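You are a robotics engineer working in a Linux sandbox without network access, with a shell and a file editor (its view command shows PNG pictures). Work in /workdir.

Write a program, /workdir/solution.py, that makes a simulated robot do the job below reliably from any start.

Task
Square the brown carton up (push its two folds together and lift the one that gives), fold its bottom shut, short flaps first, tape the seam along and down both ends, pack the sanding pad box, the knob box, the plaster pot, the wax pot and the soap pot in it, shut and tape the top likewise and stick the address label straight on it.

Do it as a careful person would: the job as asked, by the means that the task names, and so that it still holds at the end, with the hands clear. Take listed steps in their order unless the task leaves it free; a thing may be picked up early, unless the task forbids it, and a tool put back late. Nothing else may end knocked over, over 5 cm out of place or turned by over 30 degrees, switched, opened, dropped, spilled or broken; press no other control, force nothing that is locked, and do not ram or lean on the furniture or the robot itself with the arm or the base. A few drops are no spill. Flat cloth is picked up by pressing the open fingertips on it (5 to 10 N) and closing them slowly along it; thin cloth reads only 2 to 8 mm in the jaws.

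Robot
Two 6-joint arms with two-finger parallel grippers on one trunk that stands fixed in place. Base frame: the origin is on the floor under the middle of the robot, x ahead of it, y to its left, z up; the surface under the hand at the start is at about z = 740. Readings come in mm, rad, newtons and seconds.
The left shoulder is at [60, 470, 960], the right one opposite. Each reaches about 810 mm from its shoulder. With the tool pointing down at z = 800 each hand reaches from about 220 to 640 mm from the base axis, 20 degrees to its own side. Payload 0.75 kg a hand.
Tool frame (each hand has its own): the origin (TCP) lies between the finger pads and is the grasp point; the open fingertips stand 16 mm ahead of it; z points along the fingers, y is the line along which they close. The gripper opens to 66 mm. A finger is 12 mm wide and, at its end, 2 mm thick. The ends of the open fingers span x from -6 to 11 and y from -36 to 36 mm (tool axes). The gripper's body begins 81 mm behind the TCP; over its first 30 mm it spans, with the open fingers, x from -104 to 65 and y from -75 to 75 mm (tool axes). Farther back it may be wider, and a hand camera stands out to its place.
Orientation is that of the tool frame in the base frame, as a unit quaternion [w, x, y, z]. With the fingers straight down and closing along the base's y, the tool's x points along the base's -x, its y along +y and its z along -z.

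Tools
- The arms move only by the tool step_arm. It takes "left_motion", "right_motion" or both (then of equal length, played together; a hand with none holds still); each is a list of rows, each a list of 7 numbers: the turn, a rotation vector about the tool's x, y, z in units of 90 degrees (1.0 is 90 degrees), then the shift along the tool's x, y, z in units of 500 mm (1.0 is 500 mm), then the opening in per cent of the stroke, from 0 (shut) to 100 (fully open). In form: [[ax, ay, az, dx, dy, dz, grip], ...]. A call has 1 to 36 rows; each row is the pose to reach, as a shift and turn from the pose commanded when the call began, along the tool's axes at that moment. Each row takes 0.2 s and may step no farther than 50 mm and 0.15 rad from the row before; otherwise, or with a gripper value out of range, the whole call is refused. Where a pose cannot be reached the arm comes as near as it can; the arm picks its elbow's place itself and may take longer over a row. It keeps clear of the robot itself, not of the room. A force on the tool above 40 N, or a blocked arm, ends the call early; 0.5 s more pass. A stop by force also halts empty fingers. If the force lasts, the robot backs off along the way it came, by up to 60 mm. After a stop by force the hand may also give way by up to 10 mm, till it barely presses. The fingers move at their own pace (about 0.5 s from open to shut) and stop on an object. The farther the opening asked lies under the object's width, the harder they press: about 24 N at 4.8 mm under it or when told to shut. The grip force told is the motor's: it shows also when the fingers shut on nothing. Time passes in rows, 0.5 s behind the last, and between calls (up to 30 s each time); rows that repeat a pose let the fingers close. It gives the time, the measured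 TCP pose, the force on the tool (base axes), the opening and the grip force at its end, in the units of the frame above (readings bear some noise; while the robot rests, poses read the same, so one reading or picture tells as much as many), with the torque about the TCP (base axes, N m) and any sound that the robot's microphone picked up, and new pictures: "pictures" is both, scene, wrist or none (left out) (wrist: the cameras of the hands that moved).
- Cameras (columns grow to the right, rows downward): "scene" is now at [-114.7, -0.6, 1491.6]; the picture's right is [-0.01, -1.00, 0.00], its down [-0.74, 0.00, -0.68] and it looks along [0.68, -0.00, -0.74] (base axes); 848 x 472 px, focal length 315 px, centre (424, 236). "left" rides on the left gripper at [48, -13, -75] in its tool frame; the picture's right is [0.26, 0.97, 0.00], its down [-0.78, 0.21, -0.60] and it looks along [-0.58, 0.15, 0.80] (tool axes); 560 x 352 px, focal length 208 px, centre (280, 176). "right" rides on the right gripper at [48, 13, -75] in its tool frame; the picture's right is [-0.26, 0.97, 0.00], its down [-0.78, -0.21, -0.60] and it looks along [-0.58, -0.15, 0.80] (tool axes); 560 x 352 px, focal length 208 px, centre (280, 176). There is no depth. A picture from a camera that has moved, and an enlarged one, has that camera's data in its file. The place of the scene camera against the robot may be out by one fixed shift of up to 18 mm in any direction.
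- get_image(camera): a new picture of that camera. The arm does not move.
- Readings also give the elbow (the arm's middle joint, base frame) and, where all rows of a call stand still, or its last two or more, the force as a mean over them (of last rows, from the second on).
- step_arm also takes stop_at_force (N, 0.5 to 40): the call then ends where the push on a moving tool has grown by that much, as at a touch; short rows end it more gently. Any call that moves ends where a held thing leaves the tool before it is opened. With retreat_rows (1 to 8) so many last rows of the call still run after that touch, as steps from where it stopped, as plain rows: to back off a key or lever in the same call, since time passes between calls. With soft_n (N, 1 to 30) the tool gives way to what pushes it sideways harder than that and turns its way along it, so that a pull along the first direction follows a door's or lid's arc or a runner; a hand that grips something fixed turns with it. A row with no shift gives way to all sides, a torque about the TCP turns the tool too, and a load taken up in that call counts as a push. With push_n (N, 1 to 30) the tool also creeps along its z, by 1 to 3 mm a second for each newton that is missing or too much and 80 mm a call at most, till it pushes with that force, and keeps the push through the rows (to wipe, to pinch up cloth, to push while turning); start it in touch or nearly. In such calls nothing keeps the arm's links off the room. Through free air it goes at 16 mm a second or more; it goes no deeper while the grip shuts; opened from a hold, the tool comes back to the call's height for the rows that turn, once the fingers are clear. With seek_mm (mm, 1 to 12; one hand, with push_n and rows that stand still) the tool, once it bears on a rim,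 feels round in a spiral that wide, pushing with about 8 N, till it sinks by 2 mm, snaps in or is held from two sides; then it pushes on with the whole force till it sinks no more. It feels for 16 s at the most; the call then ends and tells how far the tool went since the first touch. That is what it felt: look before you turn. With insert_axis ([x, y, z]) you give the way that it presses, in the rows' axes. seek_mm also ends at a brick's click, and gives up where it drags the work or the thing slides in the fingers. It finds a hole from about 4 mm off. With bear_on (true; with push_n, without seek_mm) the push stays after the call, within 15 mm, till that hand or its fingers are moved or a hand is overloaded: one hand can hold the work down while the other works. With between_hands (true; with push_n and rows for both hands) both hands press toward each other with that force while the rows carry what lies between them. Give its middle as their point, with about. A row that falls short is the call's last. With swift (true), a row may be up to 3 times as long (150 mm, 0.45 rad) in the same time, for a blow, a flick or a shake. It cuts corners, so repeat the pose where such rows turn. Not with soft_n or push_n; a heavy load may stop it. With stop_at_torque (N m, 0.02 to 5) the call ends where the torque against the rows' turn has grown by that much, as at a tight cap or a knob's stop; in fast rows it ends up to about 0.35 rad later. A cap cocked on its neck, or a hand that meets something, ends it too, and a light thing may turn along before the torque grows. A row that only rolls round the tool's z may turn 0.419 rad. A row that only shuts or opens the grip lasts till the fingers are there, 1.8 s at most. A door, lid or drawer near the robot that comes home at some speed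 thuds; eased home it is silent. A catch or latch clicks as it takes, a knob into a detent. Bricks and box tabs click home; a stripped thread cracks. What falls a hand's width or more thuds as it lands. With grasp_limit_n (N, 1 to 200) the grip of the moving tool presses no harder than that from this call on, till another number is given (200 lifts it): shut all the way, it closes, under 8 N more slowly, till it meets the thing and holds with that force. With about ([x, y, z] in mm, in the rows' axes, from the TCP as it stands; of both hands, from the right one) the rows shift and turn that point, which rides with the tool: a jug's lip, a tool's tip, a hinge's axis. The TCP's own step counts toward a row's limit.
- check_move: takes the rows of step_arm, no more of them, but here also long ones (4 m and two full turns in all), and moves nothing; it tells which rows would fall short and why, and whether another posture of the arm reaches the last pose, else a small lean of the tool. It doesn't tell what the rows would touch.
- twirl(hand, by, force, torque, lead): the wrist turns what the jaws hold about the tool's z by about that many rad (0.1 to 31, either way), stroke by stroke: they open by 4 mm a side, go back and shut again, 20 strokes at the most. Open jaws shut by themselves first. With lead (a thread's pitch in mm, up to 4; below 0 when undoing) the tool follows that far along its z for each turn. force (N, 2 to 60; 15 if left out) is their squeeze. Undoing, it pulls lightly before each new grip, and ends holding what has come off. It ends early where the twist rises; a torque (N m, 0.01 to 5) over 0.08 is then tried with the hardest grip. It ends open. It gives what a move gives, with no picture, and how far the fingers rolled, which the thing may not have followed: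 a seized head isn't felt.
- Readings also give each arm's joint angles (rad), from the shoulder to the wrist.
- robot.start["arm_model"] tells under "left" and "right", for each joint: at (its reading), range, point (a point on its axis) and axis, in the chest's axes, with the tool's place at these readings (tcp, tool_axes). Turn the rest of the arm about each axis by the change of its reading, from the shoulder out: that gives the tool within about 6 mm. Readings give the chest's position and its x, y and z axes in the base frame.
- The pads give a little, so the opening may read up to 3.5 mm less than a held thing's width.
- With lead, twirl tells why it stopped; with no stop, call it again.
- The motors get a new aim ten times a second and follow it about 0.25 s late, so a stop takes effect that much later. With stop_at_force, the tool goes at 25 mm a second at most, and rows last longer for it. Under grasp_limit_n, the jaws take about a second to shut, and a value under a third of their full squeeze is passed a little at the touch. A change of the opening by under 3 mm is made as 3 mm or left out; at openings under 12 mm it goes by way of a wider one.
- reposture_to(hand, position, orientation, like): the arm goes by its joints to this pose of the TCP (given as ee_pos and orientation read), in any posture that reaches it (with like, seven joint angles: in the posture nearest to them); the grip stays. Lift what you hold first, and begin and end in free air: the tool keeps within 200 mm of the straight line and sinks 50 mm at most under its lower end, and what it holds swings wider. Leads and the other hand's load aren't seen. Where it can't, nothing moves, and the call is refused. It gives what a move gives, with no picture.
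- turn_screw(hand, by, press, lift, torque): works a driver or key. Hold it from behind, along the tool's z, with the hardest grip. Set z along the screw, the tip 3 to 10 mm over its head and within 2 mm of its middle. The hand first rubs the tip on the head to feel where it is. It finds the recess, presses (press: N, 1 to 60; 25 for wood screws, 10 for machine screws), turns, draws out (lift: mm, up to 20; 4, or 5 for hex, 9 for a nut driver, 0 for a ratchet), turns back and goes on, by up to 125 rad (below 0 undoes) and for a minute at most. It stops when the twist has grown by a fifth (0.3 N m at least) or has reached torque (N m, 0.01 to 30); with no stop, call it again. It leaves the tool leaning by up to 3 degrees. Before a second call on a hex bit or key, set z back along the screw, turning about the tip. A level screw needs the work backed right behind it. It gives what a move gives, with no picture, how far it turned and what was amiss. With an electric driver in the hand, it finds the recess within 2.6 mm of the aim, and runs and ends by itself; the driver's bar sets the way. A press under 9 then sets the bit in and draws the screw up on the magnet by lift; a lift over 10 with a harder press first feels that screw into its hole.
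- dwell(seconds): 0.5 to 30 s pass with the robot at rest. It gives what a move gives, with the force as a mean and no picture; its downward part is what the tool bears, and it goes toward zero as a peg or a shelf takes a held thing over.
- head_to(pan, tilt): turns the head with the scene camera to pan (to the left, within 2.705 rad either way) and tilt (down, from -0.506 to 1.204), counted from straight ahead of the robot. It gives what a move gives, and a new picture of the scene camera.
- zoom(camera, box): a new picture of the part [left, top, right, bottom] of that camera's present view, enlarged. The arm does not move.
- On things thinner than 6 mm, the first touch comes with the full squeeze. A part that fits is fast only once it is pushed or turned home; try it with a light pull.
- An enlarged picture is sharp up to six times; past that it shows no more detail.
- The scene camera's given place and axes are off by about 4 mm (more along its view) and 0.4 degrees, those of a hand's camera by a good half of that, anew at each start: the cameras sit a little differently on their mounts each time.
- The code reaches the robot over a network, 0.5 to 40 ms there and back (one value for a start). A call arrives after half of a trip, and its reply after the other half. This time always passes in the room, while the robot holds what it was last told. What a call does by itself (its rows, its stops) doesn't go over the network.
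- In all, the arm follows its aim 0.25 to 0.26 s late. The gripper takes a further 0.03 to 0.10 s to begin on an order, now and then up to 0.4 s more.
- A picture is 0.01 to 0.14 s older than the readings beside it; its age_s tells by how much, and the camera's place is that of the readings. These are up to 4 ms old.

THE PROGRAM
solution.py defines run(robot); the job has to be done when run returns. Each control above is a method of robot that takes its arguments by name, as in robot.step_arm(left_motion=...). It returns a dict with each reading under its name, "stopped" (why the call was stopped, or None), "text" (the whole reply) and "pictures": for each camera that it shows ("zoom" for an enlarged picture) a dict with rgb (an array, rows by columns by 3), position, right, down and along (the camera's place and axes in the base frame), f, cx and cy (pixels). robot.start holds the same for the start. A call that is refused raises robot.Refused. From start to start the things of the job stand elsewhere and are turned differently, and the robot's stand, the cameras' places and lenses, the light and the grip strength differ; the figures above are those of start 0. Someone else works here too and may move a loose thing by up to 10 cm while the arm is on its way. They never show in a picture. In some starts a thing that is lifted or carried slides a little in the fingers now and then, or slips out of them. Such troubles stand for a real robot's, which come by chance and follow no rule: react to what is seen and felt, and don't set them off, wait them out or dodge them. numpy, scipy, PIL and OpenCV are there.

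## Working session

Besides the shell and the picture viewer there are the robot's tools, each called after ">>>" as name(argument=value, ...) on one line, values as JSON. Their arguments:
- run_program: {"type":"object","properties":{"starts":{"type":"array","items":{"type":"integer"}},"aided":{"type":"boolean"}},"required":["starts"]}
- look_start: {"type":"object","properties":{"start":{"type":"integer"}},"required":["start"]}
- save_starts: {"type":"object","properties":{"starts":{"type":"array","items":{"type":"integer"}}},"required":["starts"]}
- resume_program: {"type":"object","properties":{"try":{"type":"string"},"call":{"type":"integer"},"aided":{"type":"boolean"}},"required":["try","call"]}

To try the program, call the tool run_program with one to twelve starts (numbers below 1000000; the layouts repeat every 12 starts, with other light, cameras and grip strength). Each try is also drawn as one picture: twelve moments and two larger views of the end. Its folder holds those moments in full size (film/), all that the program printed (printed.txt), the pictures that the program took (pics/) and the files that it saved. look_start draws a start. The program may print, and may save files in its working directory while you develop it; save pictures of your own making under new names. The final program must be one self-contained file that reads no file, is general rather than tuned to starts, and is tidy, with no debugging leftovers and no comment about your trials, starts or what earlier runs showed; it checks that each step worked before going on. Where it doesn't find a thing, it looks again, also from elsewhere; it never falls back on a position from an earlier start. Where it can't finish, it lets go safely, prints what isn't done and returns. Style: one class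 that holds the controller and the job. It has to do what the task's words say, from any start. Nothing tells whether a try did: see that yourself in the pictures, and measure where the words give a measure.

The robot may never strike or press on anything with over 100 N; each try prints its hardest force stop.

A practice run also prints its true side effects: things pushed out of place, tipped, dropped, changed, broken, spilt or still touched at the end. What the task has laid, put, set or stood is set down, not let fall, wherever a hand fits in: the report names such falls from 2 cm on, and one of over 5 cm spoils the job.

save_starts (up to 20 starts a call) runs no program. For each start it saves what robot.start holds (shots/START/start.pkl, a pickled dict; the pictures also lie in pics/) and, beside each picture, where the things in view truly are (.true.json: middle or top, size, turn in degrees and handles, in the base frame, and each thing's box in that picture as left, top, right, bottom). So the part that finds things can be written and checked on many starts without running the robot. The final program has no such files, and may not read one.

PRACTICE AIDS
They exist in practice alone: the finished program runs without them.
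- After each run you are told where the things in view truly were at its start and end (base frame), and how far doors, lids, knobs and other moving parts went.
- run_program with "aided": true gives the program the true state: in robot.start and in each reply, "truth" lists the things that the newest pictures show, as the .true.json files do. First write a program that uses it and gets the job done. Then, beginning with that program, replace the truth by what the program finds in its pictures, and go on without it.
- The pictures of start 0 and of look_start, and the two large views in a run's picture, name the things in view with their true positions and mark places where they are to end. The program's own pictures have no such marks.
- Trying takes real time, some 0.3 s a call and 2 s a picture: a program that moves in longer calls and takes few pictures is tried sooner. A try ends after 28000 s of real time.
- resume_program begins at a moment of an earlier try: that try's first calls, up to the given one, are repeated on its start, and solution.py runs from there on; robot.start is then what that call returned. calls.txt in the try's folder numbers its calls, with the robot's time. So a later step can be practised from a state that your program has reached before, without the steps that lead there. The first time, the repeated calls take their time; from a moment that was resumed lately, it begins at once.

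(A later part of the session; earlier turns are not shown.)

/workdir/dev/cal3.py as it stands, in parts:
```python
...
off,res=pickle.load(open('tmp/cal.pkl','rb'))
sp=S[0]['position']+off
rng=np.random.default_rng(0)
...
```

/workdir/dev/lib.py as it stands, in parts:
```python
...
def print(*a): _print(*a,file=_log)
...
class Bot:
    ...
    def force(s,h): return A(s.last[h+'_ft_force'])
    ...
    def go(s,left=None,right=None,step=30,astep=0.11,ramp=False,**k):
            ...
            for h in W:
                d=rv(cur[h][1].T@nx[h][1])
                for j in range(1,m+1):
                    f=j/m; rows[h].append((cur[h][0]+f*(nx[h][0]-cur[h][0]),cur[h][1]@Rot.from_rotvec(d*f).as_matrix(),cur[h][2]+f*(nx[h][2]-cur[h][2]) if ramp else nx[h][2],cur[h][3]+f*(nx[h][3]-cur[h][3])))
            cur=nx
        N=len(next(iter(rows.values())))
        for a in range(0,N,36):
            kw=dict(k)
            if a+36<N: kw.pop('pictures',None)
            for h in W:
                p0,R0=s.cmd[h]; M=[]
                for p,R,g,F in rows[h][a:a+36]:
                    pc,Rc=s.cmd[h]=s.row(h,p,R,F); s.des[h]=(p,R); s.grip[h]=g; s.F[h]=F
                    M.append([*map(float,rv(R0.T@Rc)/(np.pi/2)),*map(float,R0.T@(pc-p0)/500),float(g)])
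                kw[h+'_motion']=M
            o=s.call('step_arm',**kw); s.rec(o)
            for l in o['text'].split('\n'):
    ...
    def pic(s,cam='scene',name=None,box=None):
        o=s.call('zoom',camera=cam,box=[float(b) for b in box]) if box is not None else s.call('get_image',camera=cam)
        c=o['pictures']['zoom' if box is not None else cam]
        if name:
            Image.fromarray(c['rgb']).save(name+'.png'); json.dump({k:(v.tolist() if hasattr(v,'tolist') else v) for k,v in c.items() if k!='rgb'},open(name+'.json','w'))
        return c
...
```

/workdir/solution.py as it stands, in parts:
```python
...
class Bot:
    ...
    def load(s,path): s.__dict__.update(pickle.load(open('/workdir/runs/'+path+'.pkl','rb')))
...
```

View /workdir/tmp/m.png

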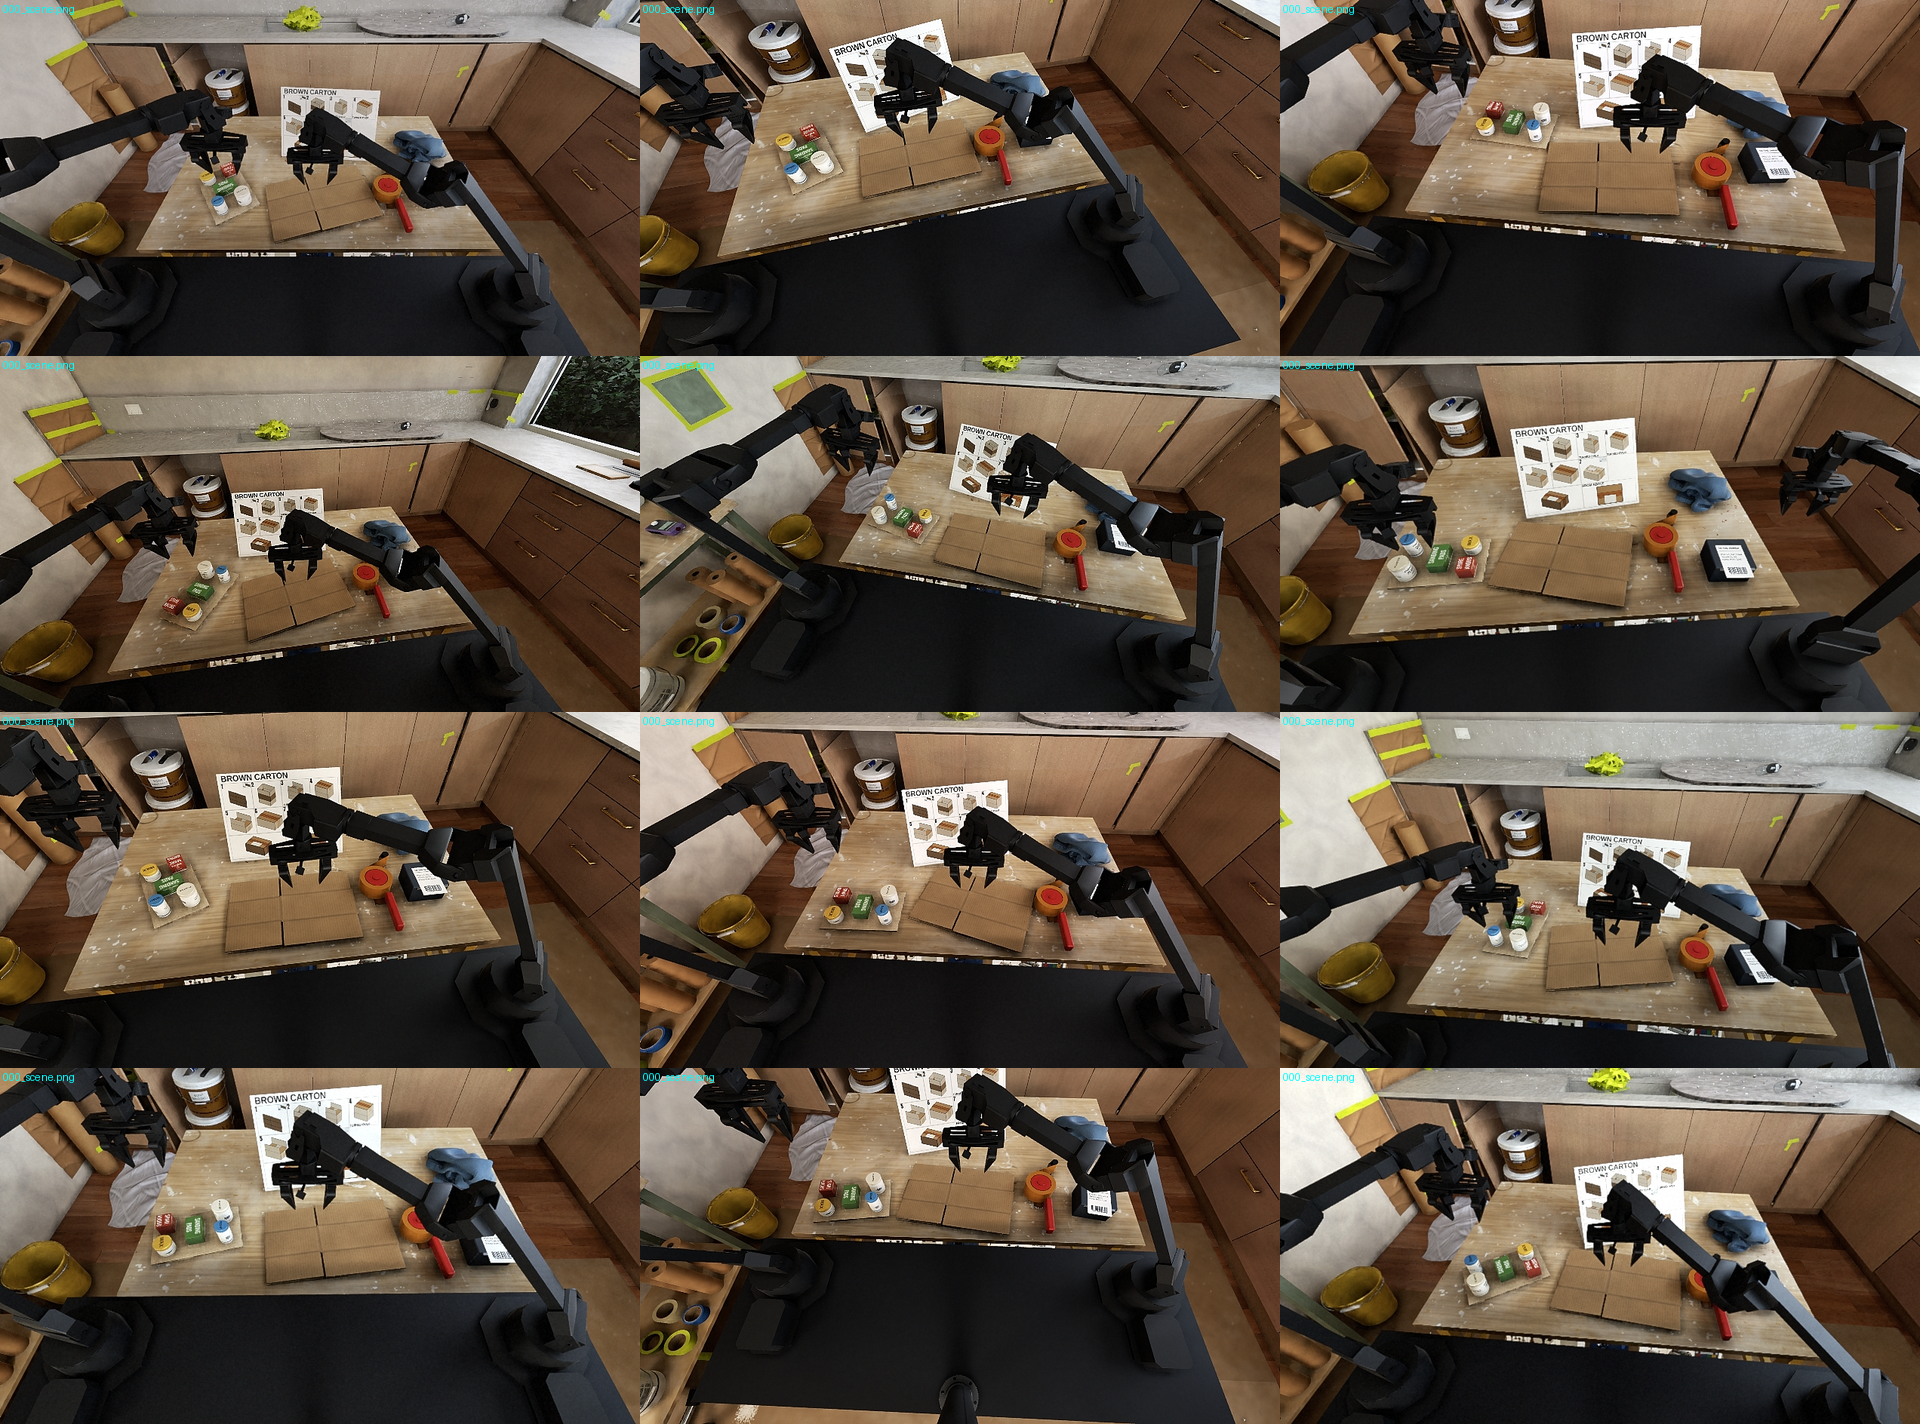

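```bash
mkdir -p /workdir/src && cd /workdir/src && cat > 00_head.py <<'E'
"""Make up a carton, pack it, tape it shut and label it with a two-armed robot.

Lengths are in mm, forces in N and angles in degrees; only joint angles are in rad.
"""
from collections import namedtuple
from itertools import product
from types import SimpleNamespace

import cv2
import numpy as np
from scipy.optimize import least_squares
from scipy.spatial.transform import Rotation

X, Y, Z = np.eye(3)
HANDS = ('left', 'right')
SIDE = {'left': 1, 'right': -1}
TABLE = 740.0

# The arms.
SHOULDER = np.array([60.0, 470.0, 960.0])
UPPER_ARM = np.array([59.55, 0.0, 300.0])
FOREARM, WRIST_TO_TOOL = 300.0, 199.7
TOOL_IN_WRIST = np.array([[0.0, 0, 1], [0, 1, 0], [-1, 0, 0]])
JOINT_MIN = np.array([-3.054, -1.815, 0.035, -3.054, -1.8326, -3.054])
JOINT_MAX = np.array([3.054, 1.2217, 3.1067, 3.054, 2.199, 3.054])
DEAD_BAND = np.array([4, 10, 5, 3, 2, 6]) / 1000      # rad that a joint trails its command
STIFFNESS = np.array([55, 280, 280, 25, 100, 25.0])   # N m per rad
FINGERTIP = np.array([2.0, 0.0, 16.0])                # in the tool's axes
PARKED = np.radians([-30, -35, 130, 0, 85, 0])
CALIBRATION_POSES = np.radians([
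    [34, 44, 43, -20, 95, -118], [38, -9, 127, -28, 30, -89], [9, 1, 112, 13, 65, -72],
    [55, 5, 105, -30, 73, -33], [30, 25, 76, 35, 98, 31], [21, 17, 107, 64, 38, 64],
    [25, 35, 58, 25, 82, 134]])

E
cat > 10_math.py <<'E'
# A pose of the tool with the opening (per cent) and the force to exert; None keeps the last value.
Way = namedtuple('Way', 'p R grip push', defaults=(None,) * 4)
# A picture and its camera; the columns of axes are right, down and along.
View = namedtuple('View', 'rgb origin axes f centre')


class Trouble(Exception):
    """A step of the job did not work."""


def vec(*values):
    return np.array(values, float)


def unit(v):
    return np.asarray(v, float) / np.linalg.norm(v)


def turn(axis, degrees):
    return Rotation.from_rotvec(unit(axis) * np.radians(degrees)).as_matrix()


def rotvec(R):
    return Rotation.from_matrix(R).as_rotvec()


def from_rotvec(v):
    return Rotation.from_rotvec(v).as_matrix()


def heading(azimuth, dip=0.0):
    """The direction at this azimuth (from x to the left) and this far below the horizontal."""
    a, d = np.radians([azimuth, dip])
    return vec(np.cos(a) * np.cos(d), np.sin(a) * np.cos(d), -np.sin(d))


def azimuth_of(v):
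    return float(np.degrees(np.arctan2(v[1], v[0])))


def wrap(degrees, period=360.0):
    return (degrees + period / 2) % period - period / 2


def frame(z, x=None, y=None):
    """The axes whose z is given and whose x (or y) lies as near as it can to the given one."""
    z = unit(z)
    x = unit(np.cross(y, z) if x is None else x - z * (z @ x))
    return np.c_[x, np.cross(z, x), z]


def tip_at(p, R, grip=None, push=None, point=FINGERTIP):
    """The way point that brings this point of the tool to p."""
    return Way(np.asarray(p, float) - R @ point, R, grip, push)


def about(i, rad):
    """The rotation about coordinate axis i."""
    c, s, j, k = np.cos(rad), np.sin(rad), (i + 1) % 3, (i + 2) % 3
    R = np.eye(3)
    R[j, j], R[j, k], R[k, j], R[k, k] = c, -s, s, c
    return R


def forward(hand, q):
    """The tool's pose at these joint angles."""
    s = -SIDE[hand]
    upper = about(2, s * q[0]) @ about(1, q[1])
    fore = upper @ about(1, q[2] - np.pi / 2)
    last = fore @ about(0, s * q[3]) @ about(1, q[4]) @ about(0, s * q[5])
    wrist = SHOULDER * vec(1, -s, 1) + upper @ UPPER_ARM + fore[:, 0] * FOREARM
    return wrist + last[:, 0] * WRIST_TO_TOOL, last @ TOOL_IN_WRIST


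def inverse(hand, p, R):
    """The two elbow-up postures that reach a pose, or none; joint limits are not looked at."""
    s = -SIDE[hand]
    wrist = p - R[:, 2] * WRIST_TO_TOOL - SHOULDER * vec(1, -s, 1)
    swivel, out = np.arctan2(wrist[1], wrist[0]), np.hypot(wrist[0], wrist[1])
    upper, span = np.linalg.norm(UPPER_ARM), np.linalg.norm(wrist)
    cosine = (upper ** 2 + span ** 2 - FOREARM ** 2) / (2 * upper * span)
    if abs(cosine) > 1:
        return []
    lean = np.arctan2(out, wrist[2]) - np.arccos(cosine) - np.arctan2(UPPER_ARM[0], UPPER_ARM[2])
    elbow = about(1, lean) @ UPPER_ARM
    pitch = np.arctan2(elbow[2] - wrist[2], out - elbow[0])
    M = (about(2, swivel) @ about(1, pitch)).T @ R @ TOOL_IN_WRIST.T
    return [vec(s * swivel, lean, pitch + np.pi / 2 - lean, s * np.arctan2(b * M[1, 0], -b * M[2, 0]),
                b * np.arccos(np.clip(M[0, 0], -1, 1)), s * np.arctan2(b * M[0, 1], b * M[0, 2]))
            for b in (1, -1)]


def nearest(hand, p, R, q):
    """The posture for a pose that lies nearest to q."""
    postures = [q + wrap(c - q, 2 * np.pi) for c in inverse(hand, p, R)]
    if not postures:
        raise Trouble(f'the {hand} arm cannot reach {np.round(p)}')
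    return min(postures, key=lambda c: np.abs(c - q).sum())


def joint_margin(q):
    return min((q - JOINT_MIN).min(), (JOINT_MAX - q).min())


def jacobian(hand, q):
    """The tool's shift in m for each rad of each joint."""
    p = forward(hand, q)[0]
    return np.stack([forward(hand, q + d)[0] - p for d in np.eye(6) * 1e-5], 1) * 100


def project(view, points):
    d = (np.asarray(points, float) - view.origin) @ view.axes
    return view.centre + view.f * d[..., :2] / np.maximum(d[..., 2:], 1e-3)


def cast(view, pixels, z):
    """Where the rays through these pixels meet the height z."""
    d = (np.asarray(pixels, float) - view.centre) / view.f
    d = np.concatenate([d, np.ones_like(d[..., :1])], -1) @ view.axes.T
    return view.origin + d * ((z - view.origin[2]) / d[..., 2])[..., None]


def sample(image, pixels):
    """The image at a two-dimensional array of pixel places; zero outside it."""
    return cv2.remap(image, pixels.astype(np.float32) - 0.5, None, cv2.INTER_LINEAR)


E
cat > 20_control.py <<'E'
class Packer:
    """The controller of both arms, the robot's sight and the job."""

    def __init__(self, robot):
        self.robot = robot
        self.reading = robot.start
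        self.scene_error = np.zeros(6)
        self.arms = {}
        for hand in HANDS:
            self.arms[hand] = SimpleNamespace(offset=np.zeros(6), mount=np.zeros(6), bias=np.zeros(6), grip=100.0)
            self.adopt_pose(hand)

    # ---------------------------------------------------------------- arm control

    def call(self, control, **arguments):
        reply = getattr(self.robot, control)(**arguments)
        if 'left_ee_pos' in reply:
            self.reading = reply
        return reply

    def read_pose(self, hand):
        w, x, y, z = self.reading[hand + '_orientation']
        return vec(*self.reading[hand + '_ee_pos']), Rotation.from_quat([x, y, z, w]).as_matrix()

    def read_joints(self, hand):
        return np.delete(vec(*self.reading[hand + '_joint angles']), 2)

    def joints(self, hand):
        """The true joint angles."""
        return self.read_joints(hand) + self.arms[hand].offset

    def pose(self, hand):
        """The true pose of the tool."""
        p, R = self.read_pose(hand)
        (p0, R0), (p1, R1) = forward(hand, self.read_joints(hand)), forward(hand, self.joints(hand))
        return p + p1 - p0, R1 @ R0.T @ R

    def point(self, hand, point=FINGERTIP):
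        p, R = self.pose(hand)
        return p + R @ point

    def width(self, hand):
        return self.reading[hand + '_grip_width']

    def adopt_pose(self, hand):
        """Take the measured pose as the commanded one, as the robot does after a stop."""
        arm = self.arms[hand]
        arm.command = self.read_pose(hand)
        arm.way = Way(*self.pose(hand), arm.grip, np.zeros(3))
        arm.q = nearest(hand, arm.way.p, arm.way.R, self.joints(hand))
        arm.trend = np.zeros(6)

    def command_for(self, hand, way):
        """The command that brings the soft, rubbing joints to a way point with its force."""
        arm = self.arms[hand]
        q = nearest(hand, way.p, way.R, arm.q)
        arm.trend = np.clip(arm.trend + (q - arm.q) / 0.002, -1, 1)
        arm.q, arm.way, arm.grip = q, way, way.grip
        q = q - arm.offset + arm.bias + DEAD_BAND * arm.trend
        if way.push.any():
            q = q + jacobian(hand, arm.q).T @ way.push / STIFFNESS
        arm.command = forward(hand, q)
        return arm.command

    def rows_through(self, paths, step, swing, ramp):
        """Way points for the hands, cut into rows that run together."""
        rows = {hand: [self.arms[hand].way] for hand in paths}
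        for i in range(max(map(len, paths.values()))):
            legs, count = {}, 1
            for hand, path in paths.items():
                old = rows[hand][-1]
                new = Way(*(o if n is None else n for o, n in zip(old, path[min(i, len(path) - 1)])))
                legs[hand] = old, new, rotvec(old.R.T @ new.R)
                need = (np.linalg.norm(new.p - old.p) / step, np.degrees(np.linalg.norm(legs[hand][2])) / swing,
                        np.linalg.norm(new.push - old.push) / 6)
                count = max(count, int(np.ceil(max(need) - 1e-6)))
            for hand, (old, new, spin) in legs.items():
                for f in np.arange(1, count + 1) / count:
                    rows[hand].append(Way(old.p + f * (new.p - old.p), old.R @ from_rotvec(f * spin),
                                          old.grip + f * (new.grip - old.grip) if ramp else new.grip,
                                          old.push + f * (new.push - old.push)))
        return {hand: path[1:] for hand, path in rows.items()}

    def move(self, left=None, right=None, step=30.0, swing=6.5, ramp=False, **options):
        """Move through way points in straight lines; tell whether the move ran to its end."""
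        paths = {hand: [path] if isinstance(path, Way) else path
                 for hand, path in zip(HANDS, (left, right)) if path is not None}
        rows = self.rows_through(paths, step, swing, ramp)
        for first in range(0, len(next(iter(rows.values()))), 36):
            motions = {}
            for hand in rows:
                p0, R0 = self.arms[hand].command
                motion = motions[hand + '_motion'] = []
                for way in rows[hand][first:first + 36]:
                    p, R = self.command_for(hand, way)
                    motion.append(np.r_[rotvec(R0.T @ R) / (np.pi / 2), (p - p0) @ R0 / 500, way.grip].tolist())
            reply = self.call('step_arm', **motions, **options)
            short = [line.split()[0] for line in reply['text'].splitlines() if 'out of reach' in line]
            for hand in rows:
                if reply['stopped'] or hand in short:
                    self.adopt_pose(hand)
            if reply['stopped']:
                return False
        return True

    def shift(self, left=None, right=None, **options):
        ways = {hand: Way(self.arms[hand].way.p + by) for hand, by in zip(HANDS, (left, right)) if by is not None}
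        return self.move(**ways, **options)

    def settle(self, *hands, within=1.5, tries=3):
        """Close the loop on the measured joints until the hands stand where they are wanted."""
        for _ in range(tries):
            ways = {}
            for hand in hands:
                arm, (p, R) = self.arms[hand], self.pose(hand)
                if np.linalg.norm(p - arm.way.p) < within and np.linalg.norm(rotvec(R.T @ arm.way.R)) < 0.02:
                    continue
                error = arm.q - nearest(hand, p, R, arm.q)
                large = np.abs(error) > vec(1.2, 1.2, 1.5, 8, 3, 8) / 1000
                reverses = large & (np.sign(error) * arm.trend < 0.9)
                arm.bias = arm.bias + large * np.where(reverses, 0.6, 0.9) * error
                arm.trend = np.where(reverses, 0.8 * np.sign(error), arm.trend)
                ways[hand] = arm.way
            if not ways:
                return
            self.move(**ways)

    def swing_to(self, left=None, right=None, grip=None):
        """Move the joints straight to these angles."""
        goals = {hand: q for hand, q in zip(HANDS, (left, right)) if q is not None}
        count = 1
        for hand, q in goals.items():
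            poses = [forward(hand, c) for c in np.linspace(self.arms[hand].q, q, 21)]
            for (p0, R0), (p1, R1) in zip(poses, poses[1:]):
                need = max(np.linalg.norm(p1 - p0) / 36, np.linalg.norm(rotvec(R0.T @ R1)) / 0.12)
                count = max(count, int(np.ceil(20 * need)), int(np.abs(q - self.arms[hand].q).max() / 0.15))
        paths = {hand: [Way(*forward(hand, c), grip, np.zeros(3))
                        for c in np.linspace(self.arms[hand].q, q, count + 1)[1:]] for hand, q in goals.items()}
        return self.move(**paths, step=40, swing=7.5)

    def posture_for(self, hand, path):
        """The posture at the start of a path from which the wrist can follow it all; None if there is none."""
        poses = [path[0][:2]]
        for way in path[1:]:
            p, R = poses[-1]
            spin = rotvec(R.T @ way.R)
            count = int(max(np.linalg.norm(way.p - p) / 25, np.linalg.norm(spin) / 0.12)) + 1
            poses += [(p + f * (way.p - p), R @ from_rotvec(f * spin)) for f in np.arange(1, count + 1) / count]
        if not all(inverse(hand, p, R) for p, R in poses):
            return None
        options = []
        for start in inverse(hand, *poses[0]):
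            q, margin, jump = start, joint_margin(start), 0.0
            for p, R in poses[1:]:
                q, before = nearest(hand, p, R, q), q
                margin, jump = min(margin, joint_margin(q)), max(jump, np.abs(q - before).max())
            if margin > 0.1 and jump < 0.6:
                options.append(start)
        return min(options, key=lambda q: np.abs(q - self.arms[hand].q).max(), default=None)

    def enter(self, left=None, right=None, grip=None):
        """Bring the hands to the start of their paths, in postures that suit the whole paths."""
        goals = {hand: self.posture_for(hand, path) for hand, path in zip(HANDS, (left, right)) if path is not None}
        if any(q is None for q in goals.values()):
            raise Trouble('the work lies out of reach')
        return self.swing_to(**goals, grip=grip)

    def park(self, *hands):
        self.swing_to(**{hand: PARKED for hand in hands or HANDS})

    def touch(self, hand, by, force=9.0):
        """Creep on until something is touched; tell whether it was."""
        return not self.shift(**{hand: by}, step=3, stop_at_force=force)

    def wait(self, seconds):
        self.call('dwell', seconds=seconds)

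E
cat > 30_sight.py <<'E'
    # ---------------------------------------------------------------- cameras and calibration

    def picture(self, camera, box=None):
        """A new picture with the camera's place as the robot reads it."""
        if box is None:
            data = self.call('get_image', camera=camera)['pictures'][camera]
        else:
            data = self.call('zoom', camera=camera, box=[int(b) for b in box])['pictures']['zoom']
        return self.view_of(data)

    @staticmethod
    def view_of(data):
        axes = np.array([data[name] for name in ('right', 'down', 'along')], float).T
        return View(data['rgb'], vec(*data['position']), axes, data['f'], vec(data['cx'], data['cy']))

    @staticmethod
    def true_scene_view(view, error):
        return view._replace(origin=view.origin + error[:3], axes=from_rotvec(error[3:]) @ view.axes)

    @staticmethod
    def true_hand_view(view, hand, q, offset, mount):
        (p0, R0), (p1, R1) = forward(hand, q), forward(hand, q + offset)
        return view._replace(origin=p1 + R1 @ ((view.origin - p0) @ R0 + mount[:3]),
                             axes=R1 @ from_rotvec(mount[3:]) @ R0.T @ view.axes)

    def box_round(self, points):
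        """The part of the scene camera's picture that holds these points."""
        height, width = self.overview.rgb.shape[:2]
        pixels = project(self.true_scene_view(self.overview, self.scene_error), points)
        low, high = pixels.min(0), pixels.max(0)
        size = np.minimum(max(*((high - low) / (width, height)), 1 / 6), 1) * vec(width, height)
        corner = np.clip((low + high - size) / 2, 0, (width, height) - size)
        return np.r_[corner, corner + size]

    def look_at(self, centre, size):
        """An enlarged picture of the space of this size round centre, by the scene camera."""
        corners = centre + np.array(list(product((-0.5, 0.5), repeat=3))) * size
        return self.true_scene_view(self.picture('scene', self.box_round(corners)), self.scene_error)

    def look_from(self, hand):
        view, arm = self.picture(hand), self.arms[hand]
        return self.true_hand_view(view, hand, self.read_joints(hand), arm.offset, arm.mount)

    @staticmethod
    def texture(view, ground):
        """The fine pattern that a view shows at a grid of points, and where it is not hidden by the robot."""
        rgb = sample(view.rgb, project(view, ground))
        seen = cv2.morphologyEx(np.uint8((rgb[..., 0] > 45) & (rgb[..., 0] >= rgb[..., 2])),
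                                cv2.MORPH_CLOSE, np.ones((7, 7)))
        grey = np.log(rgb.mean(-1, dtype=np.float32) + 25)
        return cv2.GaussianBlur(grey, (0, 0), 1) - cv2.GaussianBlur(grey, (0, 0), 5), seen

    def match_patches(self, view, ground, pattern, known, reach):
        """Pairs of a pixel in a hand's view and the point of the map that looks the same."""
        half = 16
        own, seen = self.texture(view, ground)
        usable = cv2.erode(seen, np.ones((2 * half + 5,) * 2)) & known
        edge, pixels, points = half + reach, [], []
        for i, j in np.argwhere(usable[edge:-edge:18, edge:-edge:18]) * 18 + edge:
            likeness = cv2.matchTemplate(pattern[i - edge:i + edge + 1, j - edge:j + edge + 1],
                                         own[i - half:i + half + 1, j - half:j + half + 1], cv2.TM_CCOEFF_NORMED)
            a, b = np.unravel_index(likeness.argmax(), likeness.shape)
            if likeness[a, b] < 0.55 or min(a, b) < 1 or max(a, b) >= 2 * reach:
                continue
            lines = np.array([likeness[a - 1:a + 2, b], likeness[a, b - 1:b + 2]])
            sharpness = 2 * lines[:, 1] - lines[:, 0] - lines[:, 2]
            if sharpness.min() > 0.03:
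                pixels.append(project(view, ground[i, j]))
                points.append(ground[i + a - reach, j + b - reach]
                              + np.r_[(lines[:, 2] - lines[:, 0]) / (2 * sharpness), 0])
        return np.reshape(pixels, (-1, 2)), np.reshape(points, (-1, 3))

    def table_map(self, tiles, error):
        """A map of the table with a point per mm: the points, their pattern, and where that is known."""
        views = [self.true_scene_view(tile, error) for tile in tiles]
        ground = np.stack(np.broadcast_arrays(*np.ogrid[200:760, -620:620], TABLE), -1)
        flat = self.find_flat(views[0])
        if flat is not None:
            u, w, _ = np.moveaxis((ground - flat.p) @ flat.R, -1, 0)
            inside = (np.abs(w) < 135) & (u > -120) & (u < 291)
            ground[inside, 2] += np.interp(u[inside], [-120, 50], [7.5, 13.5])
        pattern, known = np.zeros(ground.shape[:2], np.float32), np.zeros(ground.shape[:2], np.uint8)
        for view in views:
            own, seen = self.texture(view, ground)
            seen = cv2.erode(seen, np.ones((15, 15)))
            pattern, known = np.where(seen, own, pattern), known | seen
        return ground, pattern, known

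    def fit_errors(self, tiles, shots):
        """The errors of the scene camera, the joints and the hand cameras that make all views agree."""
        spread = np.r_[[12] * 3, [0.012] * 3, np.tile(np.r_[[0.04] * 6, [2] * 3, [0.004] * 3], 2)]

        def hand_view(x, hand, q, view):
            offset, mount = (x * spread)[6:].reshape(2, 2, 6)[HANDS.index(hand)]
            return self.true_hand_view(view, hand, q, offset, mount)

        def misfit(x, pairs):
            scene = self.true_scene_view(tiles[0], (x * spread)[:6])
            return np.concatenate([project(hand_view(x, *shot), cast(scene, theirs, z)) - pixels
                                   for shot, pixels, theirs, z in pairs])

        x = np.zeros(len(spread))
        for reach, scales in ((45, (12, 5, 2)), (12, (2, 0.7)), (5, (0.4,))):
            ground, pattern, known = self.table_map(tiles, (x * spread)[:6])
            scene, pairs = self.true_scene_view(tiles[0], (x * spread)[:6]), []
            for shot in shots:
                pixels, points = self.match_patches(hand_view(x, *shot), ground, pattern, known, reach)
                pairs.append((shot, pixels, project(scene, points), points[:, 2]))
            for scale in scales:
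                for _ in range(3):
                    weight = 1 / np.hypot(scale, np.linalg.norm(misfit(x, pairs), axis=1))[:, None]
                    x = least_squares(lambda c: np.r_[(misfit(c, pairs) * weight).ravel(), 3 * c], x, max_nfev=2).x
        agreeing = [(np.linalg.norm(misfit(x, [pair]), axis=1) < 1).sum() for pair in pairs]
        return x * spread, np.reshape(agreeing, (-1, 2))

    def calibrate(self):
        """Measure how the readings are off, by comparing the hands' views of the table with the head's."""
        self.shift(left=60 * Z, right=60 * Z)
        self.park()
        self.overview = self.view_of(self.call('head_to', pan=0.0, tilt=0.88)['pictures']['scene'])
        for _ in range(3):
            tiles = [self.look_at(vec(x, y, TABLE), size) for x, y, size in (
                (450, 0, (480, 640, 0)), (360, 340, (280, 400, 0)), (360, -340, (280, 400, 0)),
                (360, 0, (280, 400, 0)), (610, 0, (280, 500, 0)))]
            shots = []
            for q in CALIBRATION_POSES:
                self.swing_to(q, q, grip=100.0)
                shots += [(hand, self.read_joints(hand), self.picture(hand)) for hand in HANDS]
            self.park()
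            errors, agreeing = self.fit_errors(tiles, shots)
            if (agreeing > 25).sum(0).min() >= 5:
                self.scene_error = errors[:6]
                for hand, (offset, mount) in zip(HANDS, errors[6:].reshape(2, 2, 6)):
                    arm = self.arms[hand]
                    arm.offset, arm.mount, arm.q = offset, mount, arm.q + offset
                    arm.way = Way(*forward(hand, arm.q), arm.grip, np.zeros(3))
                return
        raise Trouble('the cameras could not be calibrated')

E
cd /workdir && python - <<'E'
exec(open('src/00_head.py').read()+open('src/10_math.py').read())
np.set_printoptions(precision=1,suppress=True)
print(forward('left',PARKED))
for q in CALIBRATION_POSES:
    p,R=forward('left',q); print(p,R[:,2].round(2), min((p+R@x)[2] for x in (vec(0,0,16),vec(0,75,-85),vec(0,-75,-85),vec(-110,0,-110))),min((p+R@x)[1] for x in (vec(0,0,16),vec(0,75,-85),vec(0,-75,-85),vec(-110,0,-110),vec(65,0,-75))))
print([np.degrees(q) for q in inverse('left',vec(250,620,1000),frame(-Z,x=-X))])
E
```

```text
(array([ 212. ,  557.8, 1014.1]), array([[-0.9, -0.5, -0. ],
       [-0.5,  0.9, -0. ],
       [ 0. ,  0. , -1. ]]))
[548.4 222.6 962.5] [ 0.2  0.3 -0.9] 947.5082612201958 133.67906249420875
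[394.7 268.  965.7] [ 0.6 -0.2 -0.8] 953.003151965154 221.21089568599155
[399.  375.1 946.4] [ 0.  -0.2 -1. ] 930.7391855884674 293.76922375070853
[348.  225.2 975.7] [ 0.4  0.3 -0.9] 961.6268218601627 90.7320764843983
[364.5 163.2 995.8] [-0.5 -0.3 -0.8] 983.4539067994441 122.52003293709144
[481.3 189.9 929. ] [ 0.3 -0.7 -0.7] 918.4122795876082 178.76478845604814
[513.  166.5 975.5] [-0.1 -0.4 -0.9] 960.9944602386873 142.47161328929485
[array([-38.3, -20.9, 122.8,  -0. ,  78.1, -38.3]), array([-38.3, -20.9, 122.8, 180. , -78.1, 141.7])]
```

```bash
cd /workdir/src && cat > 40_find.py <<'E'
    # ---------------------------------------------------------------- finding things

    @staticmethod
    def edge_field(view, faint=0.03):
        """For each pixel the doubled direction of its edge, of length near one where the edge is clear."""
        image = cv2.GaussianBlur(np.log(view.rgb.astype(np.float32) + 30), (0, 0), 1)
        gx, gy = (cv2.Sobel(image, cv2.CV_32F, *order) / 8 for order in ((1, 0), (0, 1)))
        xx, yy, xy = (gx * gx).mean(-1), (gy * gy).mean(-1), (gx * gy).mean(-1)
        return np.stack([yy - xx, -2 * xy], -1) / (xx + yy + faint ** 2)[..., None]

    @staticmethod
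    def edge_scores(view, field, lines):
        """How well each line (guesses by lines by two ends) runs along an edge: about 0 to 1."""
        ends = project(view, lines)
        start, run = ends[:, :, 0], ends[:, :, 1] - ends[:, :, 0]
        pixels = start[:, :, None] + run[:, :, None] * np.linspace(0.06, 0.94, 10)[:, None]
        values = sample(field, pixels.reshape(len(lines), -1, 2)).reshape(pixels.shape).mean(2)
        doubled = 2 * np.arctan2(run[..., 1], run[..., 0])
        return values[..., 0] * np.cos(doubled) + values[..., 1] * np.sin(doubled)

    def fit_lines(self, view, lines, guess, reach, yaw_reach, faint=0.03):
        """The place and yaw near a guess at which a model's lines run along edges, and their scores."""
        field, size = self.edge_field(view, faint), np.ptp(lines[..., :2].reshape(-1, 2), axis=0).max()
        pixel = np.linalg.norm(guess.p - view.origin) / view.f
        best, spans = vec(*guess.p[:2], azimuth_of(guess.R[:, 0])), vec(reach, reach, yaw_reach)
        for step in (6.0, 2.0, 0.7):
            steps = vec(step, step, np.degrees(2 * step / size))
            grids = [b + np.arange(-(r // s), r // s + 1) * s for b, r, s in zip(best, spans, steps)]
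            places = np.array(list(product(grids[0], grids[1], [guess.p[2]])))
            blurred = cv2.GaussianBlur(field, (0, 0), max(0.5 * step / pixel, 0.8))
            scores = np.array([self.edge_scores(view, blurred, lines @ turn(Z, yaw).T + places[:, None, None]).mean(1)
                               for yaw in grids[2]])
            i, j = np.unravel_index(scores.argmax(), scores.shape)
            best, spans = vec(*places[j, :2], grids[2][i]), 1.7 * steps
        pose = Way(vec(*best[:2], guess.p[2]), turn(Z, best[2]))
        return pose, self.edge_scores(view, blurred, (lines @ pose.R.T + pose.p)[None])[0]

    def find_flat(self, view):
        """The flat carton: the middle of its lowest long wall, with x towards the right fold."""
        lines = []
        for w in (-1, 1):
            short = [(-117.5, 55 * w, 7.5), (-117.5, 131 * w, 7.5), (47.5, 131 * w, 13.5), (47.5, 55 * w, 13.5)]
            long = [(52.5, 55 * w, 13.5), (52.5, 135 * w, 13.5), (287.5, 135 * w, 13.5), (287.5, 55 * w, 13.5)]
            lines += [*zip(short, short[1:]), *zip(long, long[1:])]
        middle = vec(85, 0, 0)
        pose, scores = self.fit_lines(view, np.array(lines) - middle, Way(vec(440, 0, TABLE), turn(Z, -90)), 150, 35)
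        return Way(pose.p - pose.R @ middle, pose.R) if scores.mean() > 0.4 else None

E
cat > 90_run.py <<'E'

def run(robot):
    Packer(robot).work()
E
cd /workdir && cat > dev/harness.py <<'E'

# ======================= dev harness =======================
import json, pickle, time, os
from PIL import Image
np.set_printoptions(precision=1, suppress=True, linewidth=200)
_log = open('log.txt', 'w', buffering=1)
_print = print
def print(*a): _print(*a, file=_log)
class Dev(Packer):
    def __init__(s, robot, load=None):
        s.n = 0; s.truth = {}; s.t0 = time.time()
        Packer.__init__(s, robot); s.note(robot.start)
        if load: s.__dict__.update(pickle.load(open('/workdir/runs/' + load + '.pkl', 'rb')))
    def note(s, o):
        for t in o.get('truth') or []: s.truth[t['name']] = t
    def call(s, control, **k):
        o = Packer.call(s, control, **k); s.n += 1; s.note(o)
        if o.get('stopped'): print(f'   [{s.n}] STOPPED', o['stopped'][:200])
        elif control == 'step_arm':
            for l in o['text'].split('\n'):
                if l.strip() and not l.startswith(('t:', 'left_', 'right_', 'chest', 'head', 'left joints', 'right joints')): print(f'   [{s.n}] !!', l[:200])
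        return o
    def save(s, name):
        pickle.dump({k: v for k, v in s.__dict__.items() if k not in ('robot', 'reading', 't0')}, open(name + '.pkl', 'wb')); print('saved', name, 'at call', s.n, 't', s.reading['t'], 'wall', round(time.time() - s.t0))
    def keep(s, view, name):
        Image.fromarray(view.rgb).save(name + '.png'); pickle.dump((tuple(view._replace(rgb=None)), s.truth), open(name + '.view', 'wb')); return view
    def rep(s, tag='', hs=HANDS):
        t = f'[{s.n}] {tag}'
        for h in hs:
            p, R = s.pose(h); w = s.arms[h].way
            t += f' | {h[0]} tip{s.point(h)} e{p - w.p} {np.degrees(np.linalg.norm(rotvec(R @ w.R.T))):.1f}d F{vec(*s.reading[h + "_ft_force"]).round()} w{s.width(h)}'
        print(t.replace('  ', ' ').replace('  ', ' '))
    def state(s, tag='', name=None, centre=(430, 0, 850), size=(330, 480, 250)):
        s.truth = {k: v for k, v in s.truth.items() if 'carton' not in k}
        v = s.look_at(vec(*centre), size)
        if name: s.keep(v, name)
        t = s.truth; x = tag + ' '; c = t.get('brown carton')
        if c: x += f"carton {c['centre']} yaw {c['yaw']} tilt {c['tilt']} "
        x += ' '.join(''.join(w[0] for w in k.split()[2:4]) + ':' + str(round(v['now'])) for k, v in sorted(t.items()) if 'now' in v)
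        print('    ', x); return v
E
cat > dev/mk.sh <<'E'
#!/bin/bash
# mk.sh [exp files] -> dev build; no args -> final build
cd /workdir
if [ $# -eq 0 ]; then cat src/[0-9]*.py > solution.py; else cat src/[0-8]*.py dev/harness.py "$@" > solution.py; fi
python -m py_compile solution.py
E
cat > dev/off.py <<'E'
# offline use: from off import *
import glob, os, sys, pickle, json
os.chdir('/workdir')
exec(''.join(open(f).read() for f in sorted(glob.glob('src/[0-8]*.py'))))
from PIL import Image
np.set_printoptions(precision=1, suppress=True, linewidth=200)
P = Packer.__new__(Packer)
def loadview(f):
    v, truth = pickle.load(open(f + '.view', 'rb')); return View(np.array(Image.open(f + '.png').convert('RGB')), *v[1:]), truth
def draw(view, lines, im=None, col=(0, 255, 0)):
    im = view.rgb.copy() if im is None else im
    for a, b in project(view, lines): cv2.line(im, tuple(((a - .5) * 16).astype(int)), tuple(((b - .5) * 16).astype(int)), col, 1, cv2.LINE_AA, 4)
    return im
def fmt(q): return (np.degrees(q)).round().astype(int).tolist()
E
cat > dev/e1.py <<'E'
class T(Dev):
    def fit_errors(s,tiles,shots):
        pickle.dump(([tuple(t) for t in tiles],[(h,q,tuple(v)) for h,q,v in shots],s.truth),open('cal.pk','wb'))
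        t=time.process_time(); e,a=Dev.fit_errors(s,tiles,shots); print('cpu',time.process_time()-t,a.T.tolist())
        print('scene',e[:3],e[3:6]*1e3)
        for o,m in e[6:].reshape(2,2,6): print('  off',o*1e3,'mount',m[:3],m[3:]*1e3)
        return e,a
def run(robot):
    b=T(robot); b.calibrate()
    v=b.state('start','s0',(450,0,740),(480,640,0)); f=b.find_flat(v); print('flat',f.p,azimuth_of(f.R[:,0]))
    b.keep(b.look_at(vec(500,390,780),(380,320,80)),'goods'); b.keep(b.look_at(vec(450,-290,770),(400,200,60)),'gun'); b.keep(b.look_at(vec(420,-470,800),(300,220,60)),'label')
    b.save('cal')
E
dev/mk.sh dev/e1.py
```

```text
(no output)
```

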